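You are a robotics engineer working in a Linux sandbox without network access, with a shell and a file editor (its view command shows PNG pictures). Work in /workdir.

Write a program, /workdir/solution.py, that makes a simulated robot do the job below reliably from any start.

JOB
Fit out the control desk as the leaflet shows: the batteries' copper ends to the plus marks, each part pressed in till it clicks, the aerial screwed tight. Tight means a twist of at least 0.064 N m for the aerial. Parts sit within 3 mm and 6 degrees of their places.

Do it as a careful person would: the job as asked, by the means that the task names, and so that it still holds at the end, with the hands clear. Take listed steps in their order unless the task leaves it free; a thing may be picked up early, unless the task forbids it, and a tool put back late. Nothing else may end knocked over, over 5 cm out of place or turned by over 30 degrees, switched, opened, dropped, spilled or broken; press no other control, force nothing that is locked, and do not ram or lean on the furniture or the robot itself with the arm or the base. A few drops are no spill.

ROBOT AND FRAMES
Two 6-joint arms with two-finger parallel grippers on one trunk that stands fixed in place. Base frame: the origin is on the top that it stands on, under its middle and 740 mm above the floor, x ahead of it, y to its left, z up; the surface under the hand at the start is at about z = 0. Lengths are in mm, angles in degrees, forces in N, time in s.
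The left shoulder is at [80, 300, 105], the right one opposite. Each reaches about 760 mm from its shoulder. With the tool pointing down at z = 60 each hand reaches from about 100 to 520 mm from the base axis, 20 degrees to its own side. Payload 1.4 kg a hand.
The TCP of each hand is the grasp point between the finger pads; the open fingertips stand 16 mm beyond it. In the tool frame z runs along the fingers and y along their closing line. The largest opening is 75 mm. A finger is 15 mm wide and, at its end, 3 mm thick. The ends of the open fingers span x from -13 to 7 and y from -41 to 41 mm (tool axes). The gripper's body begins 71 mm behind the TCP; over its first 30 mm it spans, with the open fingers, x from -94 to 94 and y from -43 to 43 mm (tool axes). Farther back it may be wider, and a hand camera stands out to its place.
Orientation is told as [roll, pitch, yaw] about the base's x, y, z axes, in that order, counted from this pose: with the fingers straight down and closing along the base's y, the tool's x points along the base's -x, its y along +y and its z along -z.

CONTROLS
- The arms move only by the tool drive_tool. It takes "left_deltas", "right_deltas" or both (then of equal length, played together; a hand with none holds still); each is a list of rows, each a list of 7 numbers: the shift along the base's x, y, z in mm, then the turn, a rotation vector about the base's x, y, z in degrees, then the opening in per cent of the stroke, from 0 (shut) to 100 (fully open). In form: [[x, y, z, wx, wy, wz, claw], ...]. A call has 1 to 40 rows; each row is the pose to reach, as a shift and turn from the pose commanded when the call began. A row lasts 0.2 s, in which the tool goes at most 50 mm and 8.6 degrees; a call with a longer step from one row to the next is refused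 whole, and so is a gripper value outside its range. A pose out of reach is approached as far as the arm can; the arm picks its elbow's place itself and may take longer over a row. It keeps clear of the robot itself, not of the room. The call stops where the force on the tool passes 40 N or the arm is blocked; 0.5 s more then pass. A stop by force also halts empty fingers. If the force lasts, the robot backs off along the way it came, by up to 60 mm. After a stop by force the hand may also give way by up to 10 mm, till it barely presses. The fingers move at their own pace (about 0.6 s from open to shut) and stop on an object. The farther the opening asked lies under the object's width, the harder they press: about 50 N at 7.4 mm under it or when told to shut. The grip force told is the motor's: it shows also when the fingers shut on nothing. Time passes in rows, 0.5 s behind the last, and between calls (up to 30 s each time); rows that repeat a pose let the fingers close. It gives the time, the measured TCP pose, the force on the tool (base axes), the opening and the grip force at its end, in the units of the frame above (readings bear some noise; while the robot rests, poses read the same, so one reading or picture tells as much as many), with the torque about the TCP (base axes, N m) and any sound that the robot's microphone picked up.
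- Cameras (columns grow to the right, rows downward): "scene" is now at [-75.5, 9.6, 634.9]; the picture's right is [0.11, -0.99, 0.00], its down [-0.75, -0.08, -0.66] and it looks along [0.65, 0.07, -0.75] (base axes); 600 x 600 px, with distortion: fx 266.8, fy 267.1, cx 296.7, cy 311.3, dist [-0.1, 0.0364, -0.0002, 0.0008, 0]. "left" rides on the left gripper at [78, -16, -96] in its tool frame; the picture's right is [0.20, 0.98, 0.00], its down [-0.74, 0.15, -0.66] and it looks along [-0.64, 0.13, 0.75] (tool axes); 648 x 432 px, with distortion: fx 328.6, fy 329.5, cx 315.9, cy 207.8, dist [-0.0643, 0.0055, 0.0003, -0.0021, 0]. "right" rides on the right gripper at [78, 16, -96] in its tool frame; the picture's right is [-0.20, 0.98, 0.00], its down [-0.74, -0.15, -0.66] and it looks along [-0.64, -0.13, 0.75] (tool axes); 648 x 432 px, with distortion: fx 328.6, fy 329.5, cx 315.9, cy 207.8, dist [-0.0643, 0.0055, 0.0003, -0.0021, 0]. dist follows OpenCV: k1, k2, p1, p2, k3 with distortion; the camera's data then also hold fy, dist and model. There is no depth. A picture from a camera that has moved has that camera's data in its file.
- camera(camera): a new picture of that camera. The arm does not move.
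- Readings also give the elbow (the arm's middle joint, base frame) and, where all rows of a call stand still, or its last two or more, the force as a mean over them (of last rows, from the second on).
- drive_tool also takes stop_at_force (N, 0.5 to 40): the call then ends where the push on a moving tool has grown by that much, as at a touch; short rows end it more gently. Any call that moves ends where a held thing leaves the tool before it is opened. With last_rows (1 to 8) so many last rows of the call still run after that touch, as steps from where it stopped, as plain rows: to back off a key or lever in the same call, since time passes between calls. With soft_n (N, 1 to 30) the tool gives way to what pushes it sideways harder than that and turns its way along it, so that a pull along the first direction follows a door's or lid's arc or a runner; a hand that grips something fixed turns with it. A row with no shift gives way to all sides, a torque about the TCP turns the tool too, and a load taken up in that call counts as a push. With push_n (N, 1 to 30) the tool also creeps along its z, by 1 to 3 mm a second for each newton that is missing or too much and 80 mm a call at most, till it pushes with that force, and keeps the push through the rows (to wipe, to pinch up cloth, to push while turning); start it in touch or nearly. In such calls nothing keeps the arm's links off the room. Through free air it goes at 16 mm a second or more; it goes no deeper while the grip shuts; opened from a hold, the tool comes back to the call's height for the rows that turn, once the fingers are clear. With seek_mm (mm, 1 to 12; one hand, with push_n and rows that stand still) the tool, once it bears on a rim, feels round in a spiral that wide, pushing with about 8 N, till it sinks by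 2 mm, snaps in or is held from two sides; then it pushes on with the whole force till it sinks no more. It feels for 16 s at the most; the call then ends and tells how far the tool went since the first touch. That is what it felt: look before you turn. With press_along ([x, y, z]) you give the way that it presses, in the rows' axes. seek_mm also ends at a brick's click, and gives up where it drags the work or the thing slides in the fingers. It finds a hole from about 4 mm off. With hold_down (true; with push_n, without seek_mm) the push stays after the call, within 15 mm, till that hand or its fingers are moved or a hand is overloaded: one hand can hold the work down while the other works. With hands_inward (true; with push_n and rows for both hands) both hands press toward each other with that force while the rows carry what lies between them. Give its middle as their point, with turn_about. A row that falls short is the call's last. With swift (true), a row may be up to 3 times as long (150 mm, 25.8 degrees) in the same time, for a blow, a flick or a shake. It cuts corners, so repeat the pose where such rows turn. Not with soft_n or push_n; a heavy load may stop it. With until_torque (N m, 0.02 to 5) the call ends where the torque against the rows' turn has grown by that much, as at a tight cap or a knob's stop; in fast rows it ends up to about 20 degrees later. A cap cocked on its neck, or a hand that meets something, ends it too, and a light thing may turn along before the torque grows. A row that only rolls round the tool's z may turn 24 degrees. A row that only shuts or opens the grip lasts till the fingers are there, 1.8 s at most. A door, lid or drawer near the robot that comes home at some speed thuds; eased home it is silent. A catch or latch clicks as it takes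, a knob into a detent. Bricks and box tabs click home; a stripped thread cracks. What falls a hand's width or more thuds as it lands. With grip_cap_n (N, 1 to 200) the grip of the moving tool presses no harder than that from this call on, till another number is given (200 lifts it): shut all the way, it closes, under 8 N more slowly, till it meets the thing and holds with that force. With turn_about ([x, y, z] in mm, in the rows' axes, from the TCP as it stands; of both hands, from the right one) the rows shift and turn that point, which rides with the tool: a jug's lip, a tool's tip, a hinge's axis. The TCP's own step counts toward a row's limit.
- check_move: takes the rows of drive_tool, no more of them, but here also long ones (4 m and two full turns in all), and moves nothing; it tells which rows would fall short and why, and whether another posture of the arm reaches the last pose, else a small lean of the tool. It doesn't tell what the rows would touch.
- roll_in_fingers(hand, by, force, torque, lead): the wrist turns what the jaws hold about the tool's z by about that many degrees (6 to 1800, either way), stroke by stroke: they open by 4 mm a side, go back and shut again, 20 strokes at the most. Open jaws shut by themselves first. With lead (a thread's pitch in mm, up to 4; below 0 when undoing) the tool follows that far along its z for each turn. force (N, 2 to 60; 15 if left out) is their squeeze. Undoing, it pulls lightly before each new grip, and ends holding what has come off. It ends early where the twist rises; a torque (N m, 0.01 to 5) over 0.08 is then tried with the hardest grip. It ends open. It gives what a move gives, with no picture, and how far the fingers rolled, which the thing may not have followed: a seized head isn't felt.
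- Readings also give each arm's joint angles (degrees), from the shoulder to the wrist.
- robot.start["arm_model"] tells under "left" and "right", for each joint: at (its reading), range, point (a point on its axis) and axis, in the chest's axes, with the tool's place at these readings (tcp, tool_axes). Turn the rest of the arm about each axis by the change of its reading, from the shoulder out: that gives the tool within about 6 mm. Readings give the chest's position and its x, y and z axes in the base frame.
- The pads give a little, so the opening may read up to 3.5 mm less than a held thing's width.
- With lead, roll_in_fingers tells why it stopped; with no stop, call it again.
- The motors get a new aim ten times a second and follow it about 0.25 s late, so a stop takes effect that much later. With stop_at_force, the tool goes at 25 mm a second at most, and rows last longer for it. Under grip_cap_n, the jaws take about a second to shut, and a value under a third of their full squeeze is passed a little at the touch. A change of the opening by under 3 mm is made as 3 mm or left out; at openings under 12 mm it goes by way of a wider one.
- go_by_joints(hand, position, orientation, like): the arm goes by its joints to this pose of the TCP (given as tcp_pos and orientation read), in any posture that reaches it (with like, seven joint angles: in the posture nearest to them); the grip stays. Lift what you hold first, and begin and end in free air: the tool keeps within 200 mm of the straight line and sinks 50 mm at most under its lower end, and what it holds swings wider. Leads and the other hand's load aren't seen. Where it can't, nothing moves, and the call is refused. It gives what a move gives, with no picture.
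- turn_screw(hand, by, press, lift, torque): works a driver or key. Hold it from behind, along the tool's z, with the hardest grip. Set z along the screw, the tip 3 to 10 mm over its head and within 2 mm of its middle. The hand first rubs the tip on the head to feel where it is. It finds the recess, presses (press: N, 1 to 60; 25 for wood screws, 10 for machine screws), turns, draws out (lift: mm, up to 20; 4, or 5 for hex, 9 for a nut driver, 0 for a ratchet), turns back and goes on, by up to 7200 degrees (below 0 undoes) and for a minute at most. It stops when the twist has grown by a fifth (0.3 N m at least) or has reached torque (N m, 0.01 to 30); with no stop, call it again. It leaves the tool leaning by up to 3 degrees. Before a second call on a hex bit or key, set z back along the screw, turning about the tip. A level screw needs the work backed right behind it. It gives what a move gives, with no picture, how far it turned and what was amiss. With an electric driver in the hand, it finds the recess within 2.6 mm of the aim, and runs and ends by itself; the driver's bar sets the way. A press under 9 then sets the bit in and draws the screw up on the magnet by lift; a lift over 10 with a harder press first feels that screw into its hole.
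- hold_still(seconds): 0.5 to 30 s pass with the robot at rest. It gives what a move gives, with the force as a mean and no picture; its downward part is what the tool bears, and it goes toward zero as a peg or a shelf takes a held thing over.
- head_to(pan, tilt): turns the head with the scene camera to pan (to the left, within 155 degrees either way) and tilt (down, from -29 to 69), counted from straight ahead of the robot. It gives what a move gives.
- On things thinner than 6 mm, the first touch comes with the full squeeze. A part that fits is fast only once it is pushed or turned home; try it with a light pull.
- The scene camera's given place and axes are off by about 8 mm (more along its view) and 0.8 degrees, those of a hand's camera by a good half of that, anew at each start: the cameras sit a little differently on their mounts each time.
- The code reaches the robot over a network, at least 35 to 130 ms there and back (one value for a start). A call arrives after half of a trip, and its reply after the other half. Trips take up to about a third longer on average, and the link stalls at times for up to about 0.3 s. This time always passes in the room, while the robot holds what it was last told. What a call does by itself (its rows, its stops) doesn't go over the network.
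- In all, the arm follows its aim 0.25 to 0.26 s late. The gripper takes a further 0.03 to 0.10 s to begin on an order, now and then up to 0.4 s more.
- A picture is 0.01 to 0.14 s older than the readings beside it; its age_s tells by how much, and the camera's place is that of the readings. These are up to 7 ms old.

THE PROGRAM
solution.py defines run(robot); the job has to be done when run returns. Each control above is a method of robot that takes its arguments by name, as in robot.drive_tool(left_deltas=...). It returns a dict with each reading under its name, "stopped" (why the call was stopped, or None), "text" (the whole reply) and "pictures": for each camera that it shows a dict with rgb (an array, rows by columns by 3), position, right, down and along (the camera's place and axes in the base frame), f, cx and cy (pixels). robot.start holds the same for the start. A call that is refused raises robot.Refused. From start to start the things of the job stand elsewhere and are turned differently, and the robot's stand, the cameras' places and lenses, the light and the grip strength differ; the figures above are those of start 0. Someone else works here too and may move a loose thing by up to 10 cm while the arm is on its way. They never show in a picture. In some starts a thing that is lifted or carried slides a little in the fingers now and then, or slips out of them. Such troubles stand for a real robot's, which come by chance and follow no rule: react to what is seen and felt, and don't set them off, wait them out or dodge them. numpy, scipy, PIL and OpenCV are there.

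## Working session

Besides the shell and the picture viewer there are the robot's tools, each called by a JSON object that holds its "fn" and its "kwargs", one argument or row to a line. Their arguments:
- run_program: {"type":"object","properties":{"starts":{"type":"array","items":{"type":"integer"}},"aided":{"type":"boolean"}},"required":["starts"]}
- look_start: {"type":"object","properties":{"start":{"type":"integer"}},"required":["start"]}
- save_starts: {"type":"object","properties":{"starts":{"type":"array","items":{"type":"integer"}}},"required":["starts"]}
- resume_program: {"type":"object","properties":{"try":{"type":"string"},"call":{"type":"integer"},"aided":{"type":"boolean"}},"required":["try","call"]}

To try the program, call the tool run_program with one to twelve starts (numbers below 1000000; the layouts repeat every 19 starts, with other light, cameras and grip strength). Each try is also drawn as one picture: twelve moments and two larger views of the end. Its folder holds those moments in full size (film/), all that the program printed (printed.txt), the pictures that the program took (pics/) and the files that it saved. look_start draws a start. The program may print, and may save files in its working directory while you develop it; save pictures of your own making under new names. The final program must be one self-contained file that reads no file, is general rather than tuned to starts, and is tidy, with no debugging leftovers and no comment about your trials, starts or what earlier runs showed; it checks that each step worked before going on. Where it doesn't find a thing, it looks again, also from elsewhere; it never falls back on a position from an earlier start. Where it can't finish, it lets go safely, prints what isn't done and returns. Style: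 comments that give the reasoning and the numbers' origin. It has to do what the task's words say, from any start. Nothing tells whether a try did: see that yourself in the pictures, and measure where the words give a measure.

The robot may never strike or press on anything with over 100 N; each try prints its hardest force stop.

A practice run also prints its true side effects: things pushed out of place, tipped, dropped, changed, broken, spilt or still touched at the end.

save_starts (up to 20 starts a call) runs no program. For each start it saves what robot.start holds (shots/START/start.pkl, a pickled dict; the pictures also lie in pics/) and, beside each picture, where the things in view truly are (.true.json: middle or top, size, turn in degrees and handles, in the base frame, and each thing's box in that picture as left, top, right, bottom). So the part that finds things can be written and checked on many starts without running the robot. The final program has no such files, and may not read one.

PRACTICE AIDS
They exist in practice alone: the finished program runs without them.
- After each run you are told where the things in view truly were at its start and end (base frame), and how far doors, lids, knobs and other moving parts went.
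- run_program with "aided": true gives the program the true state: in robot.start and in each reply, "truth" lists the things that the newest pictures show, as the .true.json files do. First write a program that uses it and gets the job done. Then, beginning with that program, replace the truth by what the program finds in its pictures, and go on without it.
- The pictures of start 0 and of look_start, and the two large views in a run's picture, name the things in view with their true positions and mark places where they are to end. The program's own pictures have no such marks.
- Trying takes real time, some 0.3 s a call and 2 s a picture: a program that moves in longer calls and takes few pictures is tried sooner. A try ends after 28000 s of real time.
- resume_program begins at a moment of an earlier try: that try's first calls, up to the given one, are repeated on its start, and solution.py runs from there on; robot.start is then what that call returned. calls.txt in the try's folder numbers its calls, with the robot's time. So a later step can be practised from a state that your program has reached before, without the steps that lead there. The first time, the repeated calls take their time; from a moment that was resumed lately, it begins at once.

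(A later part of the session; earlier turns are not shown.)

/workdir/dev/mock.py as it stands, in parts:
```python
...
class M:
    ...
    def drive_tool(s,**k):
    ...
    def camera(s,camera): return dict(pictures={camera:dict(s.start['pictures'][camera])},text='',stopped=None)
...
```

{"fn": "resume_program", "kwargs": {
  "try": "026_start124",
  "call": 490,
  "aided": true
}}

```text
start 124: the program ran to its end; ended at 677 s after 24 calls; force stops 1, the hardest at 41 N; side effects: co key is still touched; picture: runs/028_start124/film.png
truly, at the start (base frame, mm): control desk middle [330.0, 40.0, 35.0], turned -90.0 degrees; battery middle [205.0, 317.0, 16.0], turned -150.0 degrees; battery middle [255.0, 245.0, 16.0], turned 90.0 degrees; battery middle [446.0, 81.0, 16.0], turned 48.0 degrees; battery middle [410.0, 256.0, 16.0], turned -42.0 degrees; battery cover middle [416.0, -245.0, 20.0], turned -101.0 degrees; radio module middle [278.0, -239.0, 22.0], turned -122.0 degrees; trim knob middle [212.0, -130.0, 19.0], turned -90.0 degrees; arming plug middle [234.0, -191.0, 18.0], turned 49.0 degrees; joystick module middle [438.0, 154.0, 25.0], turned 140.0 degrees; joystick module middle [450.0, 21.0, 25.0], turned -82.0 degrees; aerial middle [350.0, 318.0, 55.0], turned -90.0 degrees; teal t-shirt middle [293.0, -461.0, 32.0], its own corners (two of the hem, then the upper outer ends) [[214.0, -465.0, 1.0], [286.0, -457.0, 1.0], [342.0, -559.0, 1.0], [238.0, -384.0, 1.0]], the middle of its top edge [377.0, -483.0, 5.0], 21% lying open; radio board middle [320.0, 40.0, 12.0], turned -90.0 degrees; duster middle [281.0, 564.0, 18.0], its own corners [[375.0, 616.0, 5.0], [372.0, 529.0, 10.0], [190.0, 557.0, 1.0], [243.0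, 650.0, 1.0]], 25% lying open; control desk leaflet middle [598.0, 54.0, 133.0], turned -88.0 degrees
truly, at the end (base frame, mm): control desk middle [328.0, 40.0, 40.0], turned -91.0 degrees; battery cover middle [310.0, 41.0, 57.0], turned -91.0 degrees; radio module middle [374.0, 72.0, 54.0], turned -91.0 degrees; trim knob middle [371.0, 6.0, 66.0], turned -139.0 degrees; arming plug middle [370.0, -48.0, 62.0], turned -178.0 degrees; joystick module middle [438.0, 154.0, 25.0], turned 140.0 degrees; joystick module middle [450.0, 20.0, 25.0], turned -85.0 degrees; aerial middle [350.0, 318.0, 55.0], turned -90.0 degrees; radio board middle [320.0, 40.0, 12.0], turned -90.0 degrees; control desk leaflet middle [598.0, 54.0, 133.0], turned -88.0 degrees; teal t-shirt middle [293.0, -461.0, 32.0], its own corners (two of the hem, then the upper outer ends) [[214.0, -465.0, 1.0], [286.0, -457.0, 1.0], [342.0, -559.0, 1.0], [238.0, -384.0, 1.0]], the middle of its top edge [377.0, -483.0, 5.0], 21% lying open; duster middle [281.0, 564.0, 18.0], its own corners [[375.0, 616.0, 5.0], [372.0, 529.0, 10.0], [190.0, 557.0, 1.0], [243.0, 650.0, 1.0]], 25% lying open
: [0.7, -15.9, 62.3]
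right_wrist_force: [-2.4, -1.9, 0.5]
right_moment: [0.05, -0.06, -0.01]
right_gripper_width: 16.6
right_grip_force: 60.6
right_joint angles: [38.2, 25.1, 0.0, 84.3, 56.4, 82.9, -23.3]
right_elbow: [164.0, -218.0, 344.1]
right joints allow a turn about the tool's z of: [150.0, -90.0]
chest position: [0.2, 0.1, 105.0]
chest axes: [[1.0, 0.0, 0.0], [0.0, 1.0, 0.0], [0.0, 0.0, 1.0]]
head pan, tilt: [2.3, 53.6]
stops so far: 2, the hardest at 41 N
[('control desk', [330.0, 40.0, 35.0], 0, [9.0, 61.0]), ('arming plug', [374.0, -48.0, 52.0], 2, [34.0, 70.0])]
[374.8, -48.0, 75.8] [-2.0, -0.4, -0.4] 16.6 [] [('control desk', [330.0, 40.0, 35.0], 0, [9.0, 61.0]), ('arming plug', [374.0, -48.0, 52.0], 2, [34.0, 70.0])]
[375.2, -48.6, 76.0] [-2.3, -0.6, -0.6] 16.6 [] [('control desk', [330.0, 40.0, 35.0], 0, [9.0, 61.0]), ('arming plug', [374.0, -48.0, 52.0], 2, [34.0, 70.0])]
[374.7, -48.6, 76.1] [-3.2, -2.2, -1.2] 16.6 [] [('control desk', [330.0, 40.0, 35.0], 0, [9.0, 61.0]), ('arming plug', [374.0, -48.0, 52.0], 2, [34.0, 70.0])]
[374.8, -48.4, 76.3] [-2.5, -0.9, -0.5] 16.6 [] [('control desk', [330.0, 40.0, 35.0], 0, [9.0, 61.0]), ('arming plug', [374.0, -48.0, 52.0], 2, [34.0, 70.0])]
[373.0, -49.6, 76.8] [-2.7, -0.6, -2.9] 16.6 [] [('control desk', [329.0, 39.0, 35.0], 0, [9.0, 61.0]), ('arming plug', [372.0, -49.0, 52.0], 3, [34.0, 71.0])]
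[372.5, -50.0, 76.9] [-2.0, -0.6, -3.1] 16.6 [] [('control desk', [328.0, 39.0, 35.0], 0, [9.0, 61.0]), ('arming plug', [371.0, -50.0, 52.0], 3, [34.0, 71.0])]
[372.5, -49.7, 77.1] [-2.1, -1.5, -2.3] 16.6 [] [('control desk', [328.0, 39.0, 35.0], 0, [9.0, 61.0]), ('arming plug', [371.0, -50.0, 52.0], 4, [34.0, 71.0])]
[372.1, -49.4, 78.8] [-1.2, -0.2, -8.0] 16.6 [] [('control desk', [328.0, 39.0, 36.0], 0, [9.0, 63.0]), ('arming plug', [371.0, -50.0, 54.0], 4, [36.0, 73.0])]
[371.9, -49.5, 80.4] [-1.7, -0.7, -7.7] 16.6 [] [('control desk', [328.0, 39.0, 37.0], 1, [9.0, 65.0]), ('arming plug', [371.0, -49.0, 56.0], 4, [38.0, 74.0])]
[371.9, -49.4, 81.9] [-1.5, -0.3, -6.7] 16.6 [] [('control desk', [328.0, 39.0, 38.0], 1, [9.0, 67.0]), ('arming plug', [371.0, -49.0, 57.0], 4, [39.0, 76.0])]
[371.8, -48.8, 84.2] [-1.6, -1.5, -7.3] 16.6 [] [('control desk', [328.0, 40.0, 39.0], 2, [9.0, 69.0]), ('arming plug', [370.0, -49.0, 60.0], 4, [41.0, 78.0])]
[372.1, -48.9, 86.9] [-2.0, -1.4, -7.9] 16.6 [] [('control desk', [328.0, 40.0, 40.0], 3, [9.0, 72.0]), ('arming plug', [370.0, -48.0, 62.0], 4, [44.0, 81.0])]
```

```bash
cd /workdir; cat > solution.py <<'EOF'
def run(robot):
    def tr(r): return [(t["name"], t["centre"], t.get("tilt"), t.get("yaw"), t.get("foot_top_z")) for t in r.get("truth", []) if t["name"] in ("arming plug",)]
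    def go(tag, rows, **k):
        r = robot.drive_tool(right_deltas=rows, **k)
        c = robot.camera(camera="right")
        print(tag, r["right_tcp_pos"], r["right_orientation"], r["right_wrist_force"], [l for l in r["text"].splitlines() if "heard" in l or "stopped" in l], tr(c))
    Z = [0, 0, 0, 0, 0, 0, 0]
    go("push", [Z] * 10, push_n=28, press_along=[0, 0, -1], hold_down=True)
    for name, i in (("x", 3), ("y", 4), ("z", 5)):
        rows = []
        for a in (3, 6, 6, 3, 0, -3, -6, -6, -3, 0):
            row = list(Z); row[i] = a * (2 if i == 5 else 1); rows.append(row)
        go("wiggle " + name, rows, push_n=28, press_along=[0, 0, -1], hold_down=True)
    for name, i in (("x", 0), ("y", 1)):
        rows = []
        for a in (3, 6, 6, 3, 0, -3, -6, -6, -3, 0):
            row = list(Z); row[i] = a; rows.append(row)
        go("shift " + name, rows, push_n=28, press_along=[0, 0, -1], hold_down=True)
EOF
```

```text
(no output)
```

{"fn": "resume_program", "kwargs": {
  "try": "026_start124",
  "call": 490,
  "aided": true
}}

```text
start 124: the program ran to its end; ended at 680 s after 12 calls; force stops 0; side effects: co key is still touched; picture: runs/029_start124/film.png
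truly, at the start (base frame, mm): control desk middle [330.0, 40.0, 35.0], turned -90.0 degrees; battery middle [205.0, 317.0, 16.0], turned -150.0 degrees; battery middle [255.0, 245.0, 16.0], turned 90.0 degrees; battery middle [446.0, 81.0, 16.0], turned 48.0 degrees; battery middle [410.0, 256.0, 16.0], turned -42.0 degrees; battery cover middle [416.0, -245.0, 20.0], turned -101.0 degrees; radio module middle [278.0, -239.0, 22.0], turned -122.0 degrees; trim knob middle [212.0, -130.0, 19.0], turned -90.0 degrees; arming plug middle [234.0, -191.0, 18.0], turned 49.0 degrees; joystick module middle [438.0, 154.0, 25.0], turned 140.0 degrees; joystick module middle [450.0, 21.0, 25.0], turned -82.0 degrees; aerial middle [350.0, 318.0, 55.0], turned -90.0 degrees; teal t-shirt middle [293.0, -461.0, 32.0], its own corners (two of the hem, then the upper outer ends) [[214.0, -465.0, 1.0], [286.0, -457.0, 1.0], [342.0, -559.0, 1.0], [238.0, -384.0, 1.0]], the middle of its top edge [377.0, -483.0, 5.0], 21% lying open; radio board middle [320.0, 40.0, 12.0], turned -90.0 degrees; duster middle [281.0, 564.0, 18.0], its own corners [[375.0, 616.0, 5.0], [372.0, 529.0, 10.0], [190.0, 557.0, 1.0], [243.0, 650.0, 1.0]], 25% lying open; control desk leaflet middle [598.0, 54.0, 133.0], turned -88.0 degrees
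truly, at the end (base frame, mm): control desk middle [331.0, 40.0, 35.0], turned -90.0 degrees; battery cover middle [313.0, 40.0, 52.0], turned -90.0 degrees; radio module middle [377.0, 72.0, 50.0], turned -90.0 degrees; trim knob middle [375.0, 6.0, 59.0], turned -137.0 degrees; arming plug middle [376.0, -47.0, 52.0], turned -179.0 degrees; joystick module middle [439.0, 154.0, 25.0], turned 127.0 degrees; joystick module middle [450.0, 21.0, 25.0], turned -67.0 degrees; aerial middle [350.0, 318.0, 55.0], turned -90.0 degrees; radio board middle [320.0, 40.0, 12.0], turned -90.0 degrees; control desk leaflet middle [598.0, 54.0, 133.0], turned -88.0 degrees; teal t-shirt middle [293.0, -461.0, 32.0], its own corners (two of the hem, then the upper outer ends) [[214.0, -465.0, 1.0], [286.0, -457.0, 1.0], [342.0, -559.0, 1.0], [238.0, -384.0, 1.0]], the middle of its top edge [377.0, -483.0, 5.0], 21% lying open; duster middle [281.0, 564.0, 18.0], its own corners [[375.0, 616.0, 5.0], [372.0, 529.0, 10.0], [190.0, 557.0, 1.0], [243.0, 650.0, 1.0]], 25% lying open
push [373.7, -48.5, 72.8] [-0.4, -18.5, 62.6] [-2.8, -2.1, 21.2] [] [('arming plug', [374.0, -48.0, 52.0], 1, -178.0, [34.0, 69.0])]
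wiggle x [374.5, -47.2, 67.7] [-0.4, -19.8, 61.8] [-4.8, -3.8, 29.0] [] [('arming plug', [375.0, -47.0, 52.0], 4, -179.0, [33.0, 70.0])]
wiggle y [375.2, -45.7, 67.2] [-0.7, -20.3, 62.3] [-7.0, -5.9, 28.1] [] [('arming plug', [375.0, -47.0, 52.0], 6, -179.0, [33.0, 71.0])]
wiggle z [375.1, -45.5, 67.1] [-0.4, -20.7, 60.7] [-7.3, -6.5, 28.9] [] [('arming plug', [376.0, -47.0, 52.0], 6, 180.0, [33.0, 71.0])]
shift x [375.5, -45.7, 66.9] [-0.7, -20.7, 61.8] [-9.1, -7.9, 29.0] [] [('arming plug', [376.0, -47.0, 52.0], 6, -179.0, [33.0, 71.0])]
shift y [375.3, -45.2, 67.0] [-0.5, -21.0, 62.1] [-8.2, -7.0, 28.3] [] [('arming plug', [376.0, -47.0, 52.0], 6, -179.0, [33.0, 71.0])]
```

```bash
cd /workdir; grep -l "No click" runs/*/printed.txt; grep -c "doesn't click" runs/*/printed.txt | grep -v ":0"; cat > solution.py <<'EOF'
def run(robot):
    def tr(r): return [(t["name"], t["centre"], t.get("tilt"), t.get("yaw"), t.get("foot_top_z")) for t in r.get("truth", []) if t["name"] in ("arming plug",)]
    print(robot.start["text"], tr(robot.start))
    def go(tag, rows, **k):
        r = robot.drive_tool(right_deltas=rows, **k)
        c = robot.camera(camera="right")
        print(tag, r["right_tcp_pos"], r["right_orientation"], r["right_wrist_force"], [l for l in (r["text"] + "\n" + c["text"]).splitlines() if "heard" in l or "stopped" in l], tr(c))
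    Z = [0, 0, 0, 0, 0, 0, 0]
    for f in (8, 12, 16, 20, 25, 30):
        go("push %d" % f, [Z] * 6, push_n=f, press_along=[0, 0, -1], hold_down=True)
EOF
```

```text
runs/019_start65/printed.txt
runs/026_start124/printed.txt
runs/016_start22/printed.txt:1
runs/016_start23/printed.txt:1
runs/016_start27/printed.txt:1
runs/018_start49/printed.txt:1
runs/018_start55/printed.txt:3
runs/018_start56/printed.txt:1
runs/019_start57/printed.txt:5
runs/019_start63/printed.txt:7
runs/019_start65/printed.txt:7
runs/019_start67/printed.txt:2
runs/019_start68/printed.txt:5
runs/019_start69/printed.txt:4
runs/019_start71/printed.txt:11
runs/019_start74/printed.txt:6
runs/019_start75/printed.txt:8
runs/021_start81/printed.txt:1
runs/025_start119/printed.txt:1
runs/025_start120/printed.txt:1
runs/026_start124/printed.txt:3
```

{"fn": "resume_program", "kwargs": {
  "try": "026_start124",
  "call": 402,
  "aided": true
}}

```text
start 124: the program ran to its end; ended at 567 s after 12 calls; force stops 0; side effects: co key is still touched; picture: runs/030_start124/film.png
truly, at the start (base frame, mm): control desk middle [330.0, 40.0, 35.0], turned -90.0 degrees; battery middle [205.0, 317.0, 16.0], turned -150.0 degrees; battery middle [255.0, 245.0, 16.0], turned 90.0 degrees; battery middle [446.0, 81.0, 16.0], turned 48.0 degrees; battery middle [410.0, 256.0, 16.0], turned -42.0 degrees; battery cover middle [416.0, -245.0, 20.0], turned -101.0 degrees; radio module middle [278.0, -239.0, 22.0], turned -122.0 degrees; trim knob middle [212.0, -130.0, 19.0], turned -90.0 degrees; arming plug middle [234.0, -191.0, 18.0], turned 49.0 degrees; joystick module middle [438.0, 154.0, 25.0], turned 140.0 degrees; joystick module middle [450.0, 21.0, 25.0], turned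 -82.0 degrees; aerial middle [350.0, 318.0, 55.0], turned -90.0 degrees; teal t-shirt middle [293.0, -461.0, 32.0], its own corners (two of the hem, then the upper outer ends) [[214.0, -465.0, 1.0], [286.0, -457.0, 1.0], [342.0, -559.0, 1.0], [238.0, -384.0, 1.0]], the middle of its top edge [377.0, -483.0, 5.0], 21% lying open; radio board middle [320.0, 40.0, 12.0], turned -90.0 degrees; duster middle [281.0, 564.0, 18.0], its own corners [[375.0, 616.0, 5.0], [372.0, 529.0, 10.0], [190.0, 557.0, 1.0], [243.0, 650.0, 1.0]], 25% lying open; control desk leaflet middle [598.0, 54.0, 133.0], turned -88.0 degrees
truly, at the end (base frame, mm): control desk middle [343.0, 41.0, 49.0], turned -88.0 degrees; battery middle [310.0, 12.0, 54.0], turned -88.0 degrees; battery middle [343.0, 13.0, 46.0], turned -88.0 degrees; battery middle [307.0, 68.0, 54.0], turned -88.0 degrees; battery middle [340.0, 69.0, 46.0], turned -87.0 degrees; battery cover middle [330.0, 40.0, 69.0], turned -88.0 degrees; radio module middle [390.0, 75.0, 52.0], turned -87.0 degrees; trim knob middle [393.0, 9.0, 61.0], turned -134.0 degrees; arming plug middle [396.0, -43.0, 55.0], turned 179.0 degrees; joystick module middle [439.0, 154.0, 25.0], turned 120.0 degrees; joystick module middle [450.0, 21.0, 25.0], turned -62.0 degrees; aerial middle [350.0, 318.0, 55.0], turned -90.0 degrees; radio board middle [320.0, 40.0, 12.0], turned -90.0 degrees; control desk leaflet middle [598.0, 54.0, 133.0], turned -88.0 degrees; duster middle [281.0, 564.0, 18.0], its own corners [[375.0, 616.0, 5.0], [372.0, 529.0, 10.0], [190.0, 557.0, 1.0], [243.0, 650.0, 1.0]], 25% lying open; teal t-shirt middle [293.0, -461.0, 32.0], its own corners (two of the hem, then the upper outer ends) [[214.0, -465.0,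 1.0], [286.0, -457.0, 1.0], [342.0, -559.0, 1.0], [238.0, -384.0, 1.0]], the middle of its top edge [377.0, -483.0, 5.0], 21% lying open
time: 555.3
left_tcp_pos: [281.3, 403.9, 411.2]
left_orientation: [0.6, -60.1, 24.9]
left_wrist_force: [0.3, 0.2, 0.0]
left_moment: [-0.05, -0.01, -0.02]
left_gripper_width: 52.2
left_grip_force: 0.0
left_joint angles: [-24.7, -20.3, 0.0, 64.9, 75.3, 90.7, 0.1]
left_elbow: [-4.9, 270.1, 353.2]
right_tcp_pos: [362.3, -52.2, 61.5]
right_orientation: [-2.6, -48.1, 34.3]
right_wrist_force: [-4.2, -2.8, 27.5]
right_moment: [0.07, -0.05, 0.01]
right_gripper_width: 16.4
right_grip_force: 60.6
right_joint angles: [42.4, -0.3, 0.0, 130.9, 1.9, 98.6, 5.4]
right_elbow: [74.0, -288.0, 369.1]
right joints allow a turn about the tool's z of: [120.0, -130.0]
chest position: [0.2, 0.1, 105.0]
chest axes: [[1.0, 0.0, 0.0003], [0.0, 1.0, 0.0], [-0.0003, 0.0, 1.0]]
head pan, tilt: [2.3, 53.6]
stops so far: 1 [('arming plug', [374.0, -48.0, 52.0], 1, -178.0, [34.0, 69.0])]
push 8 [367.9, -49.1, 73.8] [-2.7, -50.1, 34.0] [-1.2, -1.5, 1.9] ['stopped in row 6 (right hand): the arm was blocked; the commanded pose is now the measured one'] [('arming plug', [374.0, -48.0, 52.0], 0, -177.0, [34.0, 70.0])]
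push 12 [368.7, -49.4, 72.7] [-2.4, -51.1, 33.7] [-5.2, -3.7, 12.8] [] [('arming plug', [374.0, -48.0, 52.0], 2, -178.0, [34.0, 70.0])]
push 16 [370.5, -48.3, 72.6] [-2.5, -52.4, 33.6] [-8.3, -6.6, 13.4] [] [('arming plug', [375.0, -47.0, 52.0], 6, -178.0, [33.0, 71.0])]
push 20 [371.8, -47.3, 71.8] [-2.7, -53.5, 33.8] [-12.3, -8.4, 18.2] [] [('arming plug', [376.0, -47.0, 52.0], 9, -178.0, [33.0, 72.0])]
push 25 [373.8, -46.1, 67.5] [-3.5, -54.9, 34.2] [-16.9, -11.3, 23.2] [] [('arming plug', [378.0, -46.0, 53.0], 12, -178.0, [33.0, 73.0])]
push 30 [392.9, -40.3, 66.6] [-4.1, -60.4, 32.9] [-15.0, -11.8, 20.6] [] [('arming plug', [396.0, -43.0, 55.0], 24, 179.0, [34.0, 76.0])]
```

```bash
cd /workdir; cp dev/final_candidate_026.py solution.py; cat src/60*.py; sed -n 1,75p src/45*.py
```

```text
# ---------------------------------------------------------------------------
# What is known of the bench, kept up to date from every picture
# ---------------------------------------------------------------------------


class Thing:
    """A loose part. Its pose rests on the ground as that is known; in its last picture,
    which the arm's sag had placed a little wrongly, it seemed higher by rise."""

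    def __init__(self, kind):
        self.kind, self.pose, self.rise = kind, STILL, 0.0
        self.score, self.view, self.range = 0.0, None, np.inf

    @property
    def place(self):
        return apply(self.pose, [self.kind.middle])[0]

    def update(self, found, ground):
        self.rise = -np.clip(ground.lift(self.kind, found.pose), -6, 6)
        self.pose, self.score, self.view = shift(z=-self.rise) @ found.pose, max(self.score, found.score), found.view
        self.range = norm(self.place - found.view.eye)


class Bench:
    def __init__(self, picture):
        view = View(picture, None, neutralising(picture["rgb"]))
        board, board_score = board_from_above(view)
        desk, desk_score = desk_from_above(view, board.pose)
        log("scene", desk, board_score, desk_score)  #DEV
        if min(board_score, desk_score) < 0.4:
            raise Setback("the board and the desk aren't in view")
        self.board, self.leaflet = level(board.pose, BOARD_TOP), level(leaflet_from_above(view, board.pose).pose, 0.0)
        self.calibration = Calibration(desk)
        self.seats, self.things = all_seats(), []
        self.outline = DeskOutline(self.seats)
        self.plus = np.zeros(len(CRADLES))
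        self.surveyed = self.desk_in_doubt = False
        self.spilled = False  # a part has been lost, so the desk's top has to be searched as well
        beyond = (abs(SPOTS[:, :2]) - BOARD_HALF).max(1)
        self.interest = {kind: np.select([beyond < 20, beyond < 130], [1.0, 0.4], 0.15) for kind in KINDS}  # in a look at each spot
        self.demand = 0.0  # the score that ends the search for a part; it rises as fits turn out false
        self.failures = []  # (hand, tool pose, extra cost) of grasps and fits that went wrong
        self.mishaps = 0.0  # for each hold on the kind of part in hand, an extra cost for what has gone wrong with it
        self.leeway = 0.0  # by how much all margins have been cut, for a part that can't be taken otherwise

    @property
    def desk(self):
        return self.calibration.desk

    def move_all(self, change):
        """The calibration has shifted the frame in which everything was placed."""
        self.board, self.leaflet = level(change @ self.board, BOARD_TOP), level(change @ self.leaflet, 0.0)
        for thing in self.things:
            thing.pose = change @ thing.pose

    def fitted(self, without=None):
        return [(seat.kind, self.desk @ seat.local) for seat in self.seats if seat.filled and seat is not without]

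    def parts(self, without=None):
        """(kind, pose) of the loose and the fitted parts. without: a Thing or a Seat."""
        return [(thing.kind, thing.pose) for thing in self.things if thing is not without] + self.fitted(without)

    def ground(self):
        bay = self.desk @ shift(*BAY, COVER_TOP if self.outline.bay_covered else BAY_FLOOR)
        return Ground((self.board, BOARD_HALF), *[(self.desk, DESK_HALF), (bay, BAY_HALF)] * self.spilled)

    def floor(self):
        return [TABLE, *placed(self.board, [BOARD_SLAB, *PEGS])]

    def clutter(self, without=None):
        """All that stands on the ground, but for the desk."""
        boxes = [*CAMERA_POLE, *BASE_PLATES, *placed(self.board, [STAND_BLOCK, *BESIDE_BOARD]), *placed(self.leaflet, [LEAFLET_SHEET])]
        boxes += [each for kind, pose in self.parts(without) for each in placed(pose, kind.bulk)]
        return boxes if self.surveyed else [*boxes, UNSEEN]

    def obstacles(self, without=None):
        return [TABLE, *placed(self.board, [BOARD_SLAB]), *placed(self.desk, DESK_BULK), *self.clutter(without)]

    def blockers(self):
        return [(DESK_BODY, self.desk), (STAND_BODY, self.board), (LEAFLET_BODY, self.leaflet)]

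    def in_zone(self, points):
        """Which points lie where loose parts can be: on or round the board, and not in a fitted part."""
        inside = (abs(apply(inverse(self.board), points)[:, :2] - ZONE.mean(0)) < np.ptp(ZONE, axis=0) / 2).all(1)
        for kind, pose in self.fitted():
            inside &= norm(points - apply(pose, [kind.middle])) > 11
        return inside

    def loose(self, kind):
        return [thing for thing in self.things if thing.kind is kind]

    def wanting(self, kind, score=0.0):
        """How many parts of this kind are neither fitted nor known this well."""
        return (sum(seat.kind is kind and not seat.filled for seat in self.seats)
                - sum(thing.score >= score for thing in self.loose(kind)))

    def doubt(self, thing):
        thing.score = min(thing.score, FOUND)

    def distrust(self, things):
        """These were of no use, so they may be false ones, and the true ones have to be looked for."""
        self.demand = min(max(self.demand, 0.5) + 0.1, 0.9)
        for thing in things:
            self.doubt(thing)

    def miss(self, kind, places):
        """A part has been lost near these places. The ground has to be seen anew, and first round them."""
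        near = norm(apply(self.board, SPOTS)[:, None, :2] - np.array(places)[:, :2]).min(1) < 115
        self.interest[kind] = np.maximum(self.interest[kind], 0.2 + 10 * near)

    def lose(self, thing, places):
        self.things.remove(thing)
        self.miss(thing.kind, places)

    def mark(self, seat, filled):
        seat.filled, seat.home, seat.presses = filled, False, 0

    def empty(self, seat):
        """The seat's part has to be looked for anew."""
        self.mark(seat, False)
        self.spilled = True
        self.miss(seat.kind, [(self.desk @ seat.local)[:3, 3]])

    def read_marks(self, view, desk):
        self.plus += plus_evidence(view, desk)
        for seat, evidence in zip(self.seats, self.plus):
            seat.local = shift(*seat.local[:3, 3]) @ rot_z(0 if evidence > 0 else 180)

    def absorb(self, view):
        """Follows the known things in a hand's picture, and looks for the missing ones. Gives the kinds that it looked for."""
        self.follow_fixtures(view)
        for thing in list(self.things):
            self.follow_thing(view, thing)
        sought = []
        for kind in KINDS:
            if self.wanting(kind, max(SURE, self.demand)) > 0:
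                sought.append(kind)
                for found in find_loose(view, kind, self.ground(), lambda points: self.in_zone(points) & view.sees(points)):
                    if found.score > FOUND:
                        self.add(kind, found)
        return sought

    def follow_fixtures(self, view):
        slight = [3, 3, 1, 0.1, 0.1, 0.5]
        view.blockers = self.blockers()
        board = fit(MAT_OUTLINE, self.board, [view], slight, (10, 6, 3, 2))
        view.blockers = view.blockers[:1]
        leaflet = fit(LEAFLET_OUTLINE, self.leaflet, [view], slight, (10, 6, 3, 2))
        if board.share > 0.5 and board.count > 20:
            self.board = level(board.pose, BOARD_TOP)
        if leaflet.share > 0.5 and leaflet.count > 20:
            self.leaflet = level(leaflet.pose, 0.0)
        view.blockers = self.blockers()

    def follow_thing(self, view, thing):
        kind, skin = thing.kind, apply(thing.pose, thing.kind.skin)
        distance, shown = norm(thing.place - view.eye), view.sees(skin)
        if distance > 330 or shown.mean() < 0.4:
            return
        found = follow(view, kind, thing.pose, self.ground())
        if found.score > FOUND:
            if distance < max(220, thing.range):
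                found.score = min(found.score, thing.score)  # following a fit doesn't settle which way round it is
                thing.update(found, self.ground())
            return
        for other, pose in self.parts(thing):
            shown &= ~hidden_by(other.shape.solids, pose, skin, view.eye, 3.0)
        if shown.mean() > 0.6 and distance < 260:
            log("    doubt", kind.name, thing.place, found.score, colour_match(view, kind, thing.pose))  #DEV
            self.doubt(thing)
            if colour_match(view, kind, thing.pose) < 0.2:
                self.lose(thing, [thing.place])

    def add(self, kind, found):
        place, patch = apply(found.pose, [kind.middle, middle_of(kind.mark)])
        # Two parts can't be in one place or share a patch of colour; a joystick's cap looks a little like a battery's end.
        rivals = [thing for thing in self.things if norm(thing.place - place) < (22 if thing.kind is kind else 16)
                  or norm(apply(thing.pose, [middle_of(thing.kind.mark)])[0] - patch) < 12]
        if any(thing.score >= found.score for thing in rivals) or not self.in_zone(place[None])[0]:
            return
        log("    found", kind.name, place, "up", found.pose[2, :3], round(found.score, 2), [t.kind.name for t in rivals])  #DEV
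        new = next((thing for thing in rivals if thing.kind is kind), Thing(kind))
        new.update(found, self.ground())
        self.things = [thing for thing in self.things if thing not in rivals] + [new]
        if self.wanting(kind) < 0:  # there are no spare parts, so the weakest is a false or a stale one
            self.things.remove(min(self.loose(kind), key=lambda thing: thing.score))


# ---------------------------------------------------------------------------
# The control desk. Its frame: the middle of its top face, x toward KEY and PITCH,
# y toward the row of sockets. Sizes were measured from hand-camera pictures.
# ---------------------------------------------------------------------------

BOARD_TOP = 9.0
DESK_HEIGHT = 38.0
DESK_TOP = BOARD_TOP + DESK_HEIGHT
DESK_HALF = (117.0, 67.0)
BAY, BAY_HALF, BAY_FLOOR = (0.0, -18.0), (59.0, 39.0), -22.0
COVER_TOP = 2.8
CRADLES = [(x, y) for y in (-1.0, -35.0) for x in (-28.0, 28.0)]
STICK_POCKETS = [(-89.0, -18.0), (89.0, -18.0)]
AERIAL_STUD, RADIO_POCKET, TRIM_SHAFT, KEY_HOLE = (-90.0, 44.0), (-32.0, 44.0), (34.0, 44.0), (88.0, 44.0)
DESK_BLOCKS = [((-117, -59), (-67, 67), 0), ((59, 117), (-67, 67), 0), ((-59, 59), (-67, -57), 0), ((-59, 59), (21, 67), 0),
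               ((-59, 59), (-57, 21), BAY_FLOOR)]  # four round the bay and one under it: x, y, top
DESK_BODY = [block(x, y, (2 - DESK_HEIGHT, top - 0.5), "pale") for x, y, top in DESK_BLOCKS]
DESK_BULK = ([box(np.eye(4), x, y, (-DESK_HEIGHT, top)) for x, y, top in DESK_BLOCKS]
             + [drum(shift(*TRIM_SHAFT), 4, (0, 14)), drum(shift(*AERIAL_STUD), 4, (0, 11))])


class DeskOutline:
    """The desk's rims and printed marks, as far as the parts in its seats leave them in view."""

    def __init__(self, seats=()):
        self.seats = seats
        self.top = Edges.joined(
            [Edges.rectangle((*centre, 0), (16, 16), "darker", 3.0) for centre in STICK_POCKETS]
            + [Edges.rectangle((*RADIO_POCKET, 0), (22, 11), "darker", 3.0),
               Edges.circle((*KEY_HOLE, 0), 9.3, "red", 24),
               Edges.rectangle((0, 0, 0), DESK_HALF, "any", 6.0, 7.0)])
        self.bay = Edges.rectangle((*BAY, 0), BAY_HALF, "darker", 4.0)
        self.marks = Edges.joined([Edges.rectangle((*centre, -21.7), (22.9, 5.86), "darker", 4.0) for centre in CRADLES])

    @property
    def bay_covered(self):
        return any(seat.filled and seat.kind is COVER for seat in self.seats)

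    def edges(self, eye):
        edges = self.top
        if not self.bay_covered:
            points = self.marks.points
            at_rim = points + (eye - points) * (-points[:, 2] / (eye[2] - points[:, 2]))[:, None]
            edges = Edges.joined([edges, self.bay, self.marks[(abs(at_rim[:, :2] - BAY) < np.array(BAY_HALF) - 1).all(1)]])
        for seat in self.seats:
            if seat.filled:
                edges = edges[~hidden_by(seat.kind.shape.solids, seat.local, edges.points, eye, 0.0)]
        return edges


def desk_pose(x, y, yaw):
    return shift(x, y, DESK_TOP) @ rot_z(yaw)


def desk_from_above(view, board):
    """The desk's rough (x, y, yaw) in a wide picture, by its pale top with the bay in it, and a score."""
    def template(points, turn):
        # From this camera the desk's front, pale or in shade, seems to add about 30 mm to its top.
        top, foot = (apply(turn @ shift(x), points)[:, :2] for x in (0, 30))
        beyond, below = ((abs(each) - DESK_HALF).max(1) for each in (top, foot))
        return np.select([(abs(top - BAY) < BAY_HALF).all(1), beyond < 0, below < 0, np.minimum(beyond, below) < 16], [-0.2, 1, 0, -0.7])

    # The search ends short of the board's far edge, as the leaflet behind it is pale too.
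    pose, score = match_plan(view, view.like("pale"), board @ shift(z=DESK_HEIGHT), ((-230, 130), (-310, 310)),
                             template, np.arange(0, 360, 4.0))
    # The outline looks the same turned by half a turn; the rims inside tell the two apart.
    pose = desk_pose(*pose[:2, 3], heading(pose[:2, 0]))
    fits = [fit(DeskOutline(), pose @ rot_z(flip), [view], [10, 10, 0.1, 0.1, 0.1, 4], (3, 2, 1.5)) for flip in (0, 180)]
    pose = max(fits, key=lambda f: f.count).pose
    return np.array([*pose[:2, 3], heading(pose[:2, 0])]), score


def search_desk(model, view, pose, span, turn):
```

```bash
cd /workdir; cat src/65*.py; cat dev/data.py | head -60; cat runs/026_start124/pics/004_left.json
```

```text
# ---------------------------------------------------------------------------
# Planning: routes through joint space, grasps, and where to set a part down to take it anew
# ---------------------------------------------------------------------------

PARKED = {hand: np.array([25.0 * side, -20.0, 65.0, 75.0, 0.0, 0.0]) for hand, side in SIDE.items()}
ROUTE_MARGIN = 25.0  # the arm trails its command and cuts corners
HOVER = 45.0  # from this far back along the fingers the camera has the part in full view
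LIFT = 35.0
SLACK = 4.0  # each finger passes a part by this much
REGRASP = 60.0  # what setting a part down and taking it again costs, in the units of tool_costs


def other_hand(hand):
    return "right" if hand == "left" else "left"


def room_at(arm, q, spheres, boxes):
    """The clearance of the arm at each of a stack of read joint angles."""
    own = carried(arm.calibration.tool(arm.hand, q), spheres)
    return np.minimum(clearance(np.concatenate([own, link_spheres(arm.hand, q)], -2), boxes), own_clearance(arm.hand, q, spheres) + 5)


def find_route(arm, goal, boxes, opening=0.0):
    """The cheapest way to the goal, straight or by way of lifted postures."""
    hand, spheres, ends = arm.hand, arm.spheres(opening), np.array([arm.q, goal])
    nodes = [*ends]
    for q in ends:
        tool = forward(hand, q)
        inward = unit((BASE[hand] - tool[:3, 3]) * [1, 1, 0])
        nodes += [solve(hand, shift(*(up * UP + back * inward)) @ tool) for up, back in ((35, 0), (80, 10), (130, 60), (60, -60))]
        nodes.append(np.r_[np.clip(q[0], -50, 50), PARKED[hand][1:5], q[5]])
    nodes = np.array([np.clip(q, JOINT_MIN + 2, JOINT_MAX - 2) for q in nodes if np.isfinite(q).all()])
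    end_room, end_places = room_at(arm, ends, spheres, boxes), forward(hand, ends)[:, :3, 3]

    def leg_cost(a, b):
        rows = len(joints_between(hand, a, b))
        q = np.linspace(a, b, 2 * rows + 1)[1:]
        # Near its two ends the route can't have more room than they have.
        away = norm(forward(hand, q)[:, None, :3, 3] - end_places)
        wanted = np.minimum(ROUTE_MARGIN, (end_room + 0.4 * away).min(1))
        room = room_at(arm, q, spheres, boxes)
        if room.min() < min(end_room.min(), 3) - 3:
            return np.inf
        needed = np.minimum(wanted - 2, 0.4 * wanted)
        return rows + 1 + 0.4 * np.maximum(wanted - room, 0).sum() + 20 * np.maximum(needed - room, 0).sum()

    cost, before, waiting = np.r_[0.0, np.full(len(nodes) - 1, np.inf)], {}, set(range(len(nodes)))
    while 1 in waiting:
        here = min(waiting, key=lambda k: cost[k])
        if cost[here] == np.inf:
            raise OutOfReach(f"no clear way for the {hand} arm")
        waiting.remove(here)
        for there in sorted(waiting):
            if 1 in waiting and cost[here] + 2 < min(cost[there], cost[1]):
                through = cost[here] + leg_cost(nodes[here], nodes[there])
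                if through < cost[there]:
                    cost[there], before[there] = through, here
    route = [1]
    while before[route[0]]:
        route.insert(0, before[route[0]])
    return nodes[route]


def back_off(kind, in_hand):
    """The shift, in the tool's frame, that takes the open fingers clear of a part that lies so between them.

    They go back along themselves. From the top of the aerial the wrist can't rise that far, so they leave it sideways.
    """
    skin = apply(in_hand, kind.skin)
    depth = TIP - np.where(abs(skin[..., 0]) < 12, skin[..., 2], TIP).min(-1)[..., None]
    return np.where(depth > 50, (-28.0, 0.0, -15.0), -np.maximum(depth + 14, HOVER) * UP)


def way_in(tools, back):
    """The poses that the hand passes between a grasp and the hover before it, and the one to which it lifts the part."""
    steps = shift(*np.moveaxis(back[..., None] * [0, 0.27, 0.58, 1], -2, 0))
    return np.concatenate([tools[..., None, :, :] @ steps, shift(z=[LIFT]) @ tools[..., None, :, :]], -3)


def tool_costs(bench, arm, thing, tools, in_hand, widths, leeway=0.0):
    """What speaks against taking or leaving the thing at each of a stack of tool poses; inf where it can't be done.

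    Once a move is under way, a leeway (mm and degrees) keeps small changes from undoing its plan.
    """
    hand, shape, leeway = arm.hand, tools.shape[:-2], leeway + bench.leeway
    tools, widths = tools.reshape(-1, 4, 4), np.broadcast_to(widths, shape).ravel()
    backs = np.broadcast_to(back_off(thing.kind, in_hand), shape + (3,)).reshape(-1, 3)
    lean = angle_between(tools[:, :3, 2], -UP)
    costs = np.where(lean < 62 + 2 * leeway, 0.15 * lean, np.inf)
    for _, failed, extra in [failure for failure in bench.failures if failure[0] == hand]:
        costs[(norm(tools[:, :3, 3] - failed[:3, 3]) < 12) & (norm(tools[:, :3, :3] - failed[:3, :3]).max(-1) < 0.1)] += extra
    chosen = np.flatnonzero(costs < np.inf)
    stops = way_in(tools[chosen], backs[chosen])
    q = arm.calibration.joints(hand, stops)
    spare = joint_room(q).min(1)
    costs[chosen] += np.where(spare > 3 - leeway, np.maximum(15 - spare, 0), np.inf)
    costs[chosen] += 0.01 * abs(np.nan_to_num(q[:, 0, 5])) + 0.05 * np.maximum(norm(tools[chosen, :3, 3] - BASE[hand]) - 380, 0)
    groups = (bench.floor(), placed(bench.desk, DESK_BULK),
              bench.clutter(thing) + arm_boxes(other_hand(hand), PARKED[other_hand(hand)]))
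    for width in np.unique(widths):
        live, own = (widths[chosen] == width) & (costs[chosen] < np.inf), hand_spheres(hand, width + 2 * SLACK)
        spheres = np.concatenate([carried(stops[live], own), link_spheres(hand, q[live])], -2)
        for boxes, plenty, passed in zip(groups, (4, 6, 12), (1, 5, 5)):  # leaving never brings the ground nearer
            room = clearance(spheres[:, :passed], boxes, plenty).min(1)
            costs[chosen[live]] += np.where(room > 0.7 - leeway, 40 * (1 - room / plenty) ** 2, np.inf)
        live &= costs[chosen] < np.inf
        room = own_clearance(hand, q[live][:, [0, 3, 4]], own).min(1)  # near its own body the robot has the last word
        costs[chosen[live]] += np.where(room > -2 - leeway - bench.leeway, 2 * np.maximum(16 - room, 0), np.inf)
    return costs.reshape(shape)


def hold_costs(bench, arms, thing, poses, holds=None):
    """For the thing at each of the poses, each hand and each hold: the least cost over its twins, and that tool pose."""
    kind = thing.kind
    tools = poses[:, None, None] @ kind.twins[None, None] @ kind.holds[None, :, None]
    costs = np.full((len(poses), len(arms), *tools.shape[1:3]), np.inf)
    for side, arm in enumerate(arms):
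        for_arm = slice(None) if holds is None else holds[side]
        if len(kind.holds[for_arm]):
            costs[:, side][:, for_arm] = tool_costs(bench, arm, thing, tools[:, for_arm], inverse(kind.holds[for_arm, None]),
                                                    kind.widths[for_arm, None])
    costs += (bench.mishaps + 10 * (np.arange(len(kind.holds)) >= kind.fitting))[:, None]  # the spare holds are less firm
    return costs.min(-1), np.take_along_axis(tools[:, None], costs.argmin(-1)[..., None, None, None], 3)[:, :, :, 0]


def free_placements(bench, thing, rest, count):
    """Poses for the thing on level ground with room round it, at some spread places."""
    kind = thing.kind
    x, y = grid(np.arange(-230, 131, 15.0), np.arange(-285, 286, 15.0))
    spots = apply(bench.board, np.c_[x, y, np.zeros(len(x))])
    spots[:, 2] = Ground((bench.board, BOARD_HALF)).height(spots)
    size = norm(apply(rest, kind.shape.corners)[:, :2]).max() + 4
    probes = np.c_[spots[:, :2], np.full(len(x), BOARD_TOP + 2), np.full(len(x), size)][:, None]
    room = clearance(probes, placed(bench.desk, DESK_BULK) + bench.clutter(thing), 70)
    even = (abs((abs(np.c_[x, y]) - BOARD_HALF).max(1)) > size + 10) & (clearance(probes, placed(bench.board, PEGS)) > 8)
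    cramped = np.maximum(220 - norm(spots[:, None] - [*BASE.values(), (0, 0, 0)]).min(1), 0)  # by the robot's own body
    merit = np.where(even & (room > 12), room - 0.15 * norm(spots - (290, 0, 0)) - 0.6 * cramped, -np.inf)
    chosen = []
    while len(chosen) < count and merit.max() > -np.inf:
        chosen.append(spots[merit.argmax()])
        merit[norm(spots - chosen[-1]) < 100] = -np.inf
    alike = np.sum((rest @ kind.twins @ inverse(rest))[:, 2, 2] > 0.9999)  # turns about the vertical that change nothing
    return np.array([shift(*spot) @ rot_z(yaw) @ rest for spot in chosen for yaw in np.arange(0, 360 / alike, 30)]).reshape(-1, 4, 4)


def turning_room(bench, arm, seat, in_hand):
    """The aerial's poses along the longest clockwise turn, in steps of 8 degrees, that the hand can make with it."""
    poses = seat.local @ rot_z(np.arange(360, -361, -8.0))
    q = arm.calibration.joints(arm.hand, bench.desk @ poses @ inverse(in_hand))
    clear = joint_room(q) > 6
    if clear.any():
        idle = other_hand(arm.hand)
        boxes = bench.obstacles(seat) + arm_boxes(idle, PARKED[idle])
        clear[clear] = room_at(arm, q[clear], hand_spheres(arm.hand, 24), boxes) > 12
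    runs = np.cumsum(~clear)
    return poses[clear & (runs == np.bincount(runs, clear).argmax())]


def fit_costs(bench, arms, thing, seat):
    """For each hand and hold, what speaks against fitting the thing so, and the tool's pose."""
    kind = thing.kind
    costs, tools = (each[0] for each in hold_costs(bench, arms, thing, (bench.desk @ seat.local)[None]))
    sight = angle_between((kind.holds @ nominal_mount("left"))[:, :3, 3] + seat.local[2, 3] * UP, UP)
    costs += 3 * abs(sight - np.clip(sight, *kind.sight))
    costs[:, kind.fitting:] = np.inf
    return costs, tools


class Plan:
    """How to take a thing, and where to put it: on the ground, or in its seat if stopover is None."""

    def __init__(self, cost, thing, arm, hold, tool, stopover=None):
        self.cost, self.thing, self.arm, self.hold, self.tool, self.stopover = cost, thing, arm, hold, tool, stopover
        self.in_hand, self.width = inverse(thing.kind.holds[hold]), thing.kind.widths[hold]
        self.back = back_off(thing.kind, self.in_hand)


def plan_move(bench, arms, thing, seat, stops):
    """The first move of the cheapest chain of grasps that ends with the thing in its seat, setting it down at most stops times."""
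    take, tools = (each[0] for each in hold_costs(bench, arms, thing, thing.pose[None]))
    fit_in = fit_costs(bench, arms, thing, seat)[0]
    onward, choice = fit_in, np.full(fit_in.shape, -1)
    if stops and take.min() < np.inf:
        # A part that has fallen oddly may have to be turned about as it lies, before it can be tipped over.
        odd = [rest for rest in thing.kind.rests[2:] if stops > 1 and angle_between(rest[2, :3], thing.pose[2, :3]) < 30]
        stopovers = np.concatenate([free_placements(bench, thing, rest, 2 + stops * 2) for rest in thing.kind.steady[:stops] + odd])
        # With one stop only the holds that are good at one end or the other matter.
        useful = (take < take.min() + 30) | (fit_in < fit_in.min() + 20) if stops == 1 else None
        there = hold_costs(bench, arms, thing, stopovers, useful)[0]
        for _ in range(2 * stops - 1 if len(stopovers) else 0):
            via = there + REGRASP + (there + onward).min((1, 2))[:, None, None]
            onward, choice = np.minimum(fit_in, via.min(0)), np.where(fit_in <= via.min(0), -1, via.argmin(0))
    total = take + onward
    best = np.unravel_index(total.argmin(), total.shape)
    return Plan(total[best], thing, arms[best[0]], best[1], tools[best], stopovers[choice[best]] if choice[best] >= 0 else None)


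def best_plan(bench, arms, seat):
    """The simplest good plan for any loose part that suits the seat."""
    plans = []
    for stops, good_enough in enumerate((85, 200, np.inf)):
        for thing in bench.loose(seat.kind):
            plans.append(plan_move(bench, arms, thing, seat, stops))
            if stops and plans[-1].cost < good_enough:
                break
        best = min(plans, key=lambda plan: plan.cost, default=None)
        if best is not None and best.cost < good_enough:
            return best
    return None
import sys,pickle,glob,json,os
sys.path.insert(0,'/workdir/dev')
from lib import *
np.set_printoptions(precision=1,suppress=True,linewidth=220)
def picfiles(run): return [f for f in sorted(glob.glob(f'/workdir/runs/{run}/pics/*.png'),key=lambda f:int(os.path.basename(f).split('_')[0])) if not os.path.basename(f).startswith('000')]
def loadpic(f):
    j=json.load(open(f[:-4]+'.json'));j['rgb']=cv2.imread(f)[...,::-1].copy()
    if 'f' not in j: print(list(j))
    return j
def records(run,tags=None):
    F=picfiles(run);out=[]
    with open(f'/workdir/runs/{run}/keep.pkl','rb') as fh:
        while True:
            try: tag,k=pickle.load(fh)
            except EOFError: break
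            if tags and tag not in tags: continue
            for a,b in list(k.items()):
                if isinstance(b,dict) and 'cam' in b and b['n']:
                    k[a]=View(loadpic(F[b['n']-1]),b['pose'],b['balance']);k[a].file=F[b['n']-1];k[a].n=b['n']
            out.append((tag,k))
    return out
def crop(view,point,half=60,scale=4,overlay=None,label=None):
    c=view.project(np.array([point],float))[0];x0,y0=np.round(c-half).astype(int)
    M=np.array([[scale,0,-x0*scale+(scale-1)/2],[0,scale,-y0*scale+(scale-1)/2]],float)
    im=cv2.warpAffine(view.picture['rgb'][...,::-1],M,(int(2*half*scale),)*2,flags=cv2.INTER_CUBIC)
    for px,col in overlay or []:
        for p in px@M[:,:2].T+M[:,2]: cv2.circle(im,tuple(int(round(v*4)) for v in p),4,col,-1,cv2.LINE_AA,2)
    im=im[::-1,::-1].copy()
    if label: cv2.putText(im,label,(3,14),0,0.45,(0,255,255),1,cv2.LINE_AA)
    return im
def sheet(ims,cols,out='/workdir/v/a.png'):
    ims=list(ims)
    while len(ims)%cols: ims.append(ims[0]*0)
    cv2.imwrite(out,np.vstack([np.hstack(ims[i:i+cols]) for i in range(0,len(ims),cols)]))
K={k.name:k for k in KINDS}
def board_of(s):
    from layouts import layout
    L={t['name']:t for t in layout(s%19)};return shift(*L['radio board']['centre'][:2],9)@rot_z(L['radio board']['yaw']+90)
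def prepared(run):
    s=int(run.split('start')[1]);R=records(run);B=board_of(s)
    end=[k for t,k in R if t=='end'][0];desk=desk_pose(*end['cal'][18:]);bal={}
    for t,k in R:
        if 'view' not in k: continue
        v=k['view'];cover_hand(v,v.pose@inverse(end['mounts'][k['hand']]),k['width'])
        if t=='desk' and k['hand'] not in bal:
            pts=apply(k['fit'],np.c_[(*grid(np.arange(-110,111,10.),[-62,26,62]),np.zeros(69))])
            px=v.project(pts);bal[k['hand']]=neutralising(v.lookup(v.picture['rgb'],px[v.shows(px)]))
        v.balance=np.float32(bal[k['hand']])
    return R,B,desk
def P(pos,ori):
    T=shift(*pos);T[:3,:3]=Rotation.from_euler('xyz',ori,degrees=True).as_matrix()@TOOL_DOWN[:3,:3];return T
{"position": [226.6, 123.7, 221.1], "right": [0.5509, 0.8327, -0.0553], "down": [0.4979, -0.2748, 0.8226], "along": [0.6698, -0.4806, -0.566], "f": 328.6, "cx": 315.9, "cy": 207.8, "fy": 329.5, "dist": [-0.0643, 0.0055, 0.0003, -0.0021, 0], "model": "radial", "age_s": 0.031}
```

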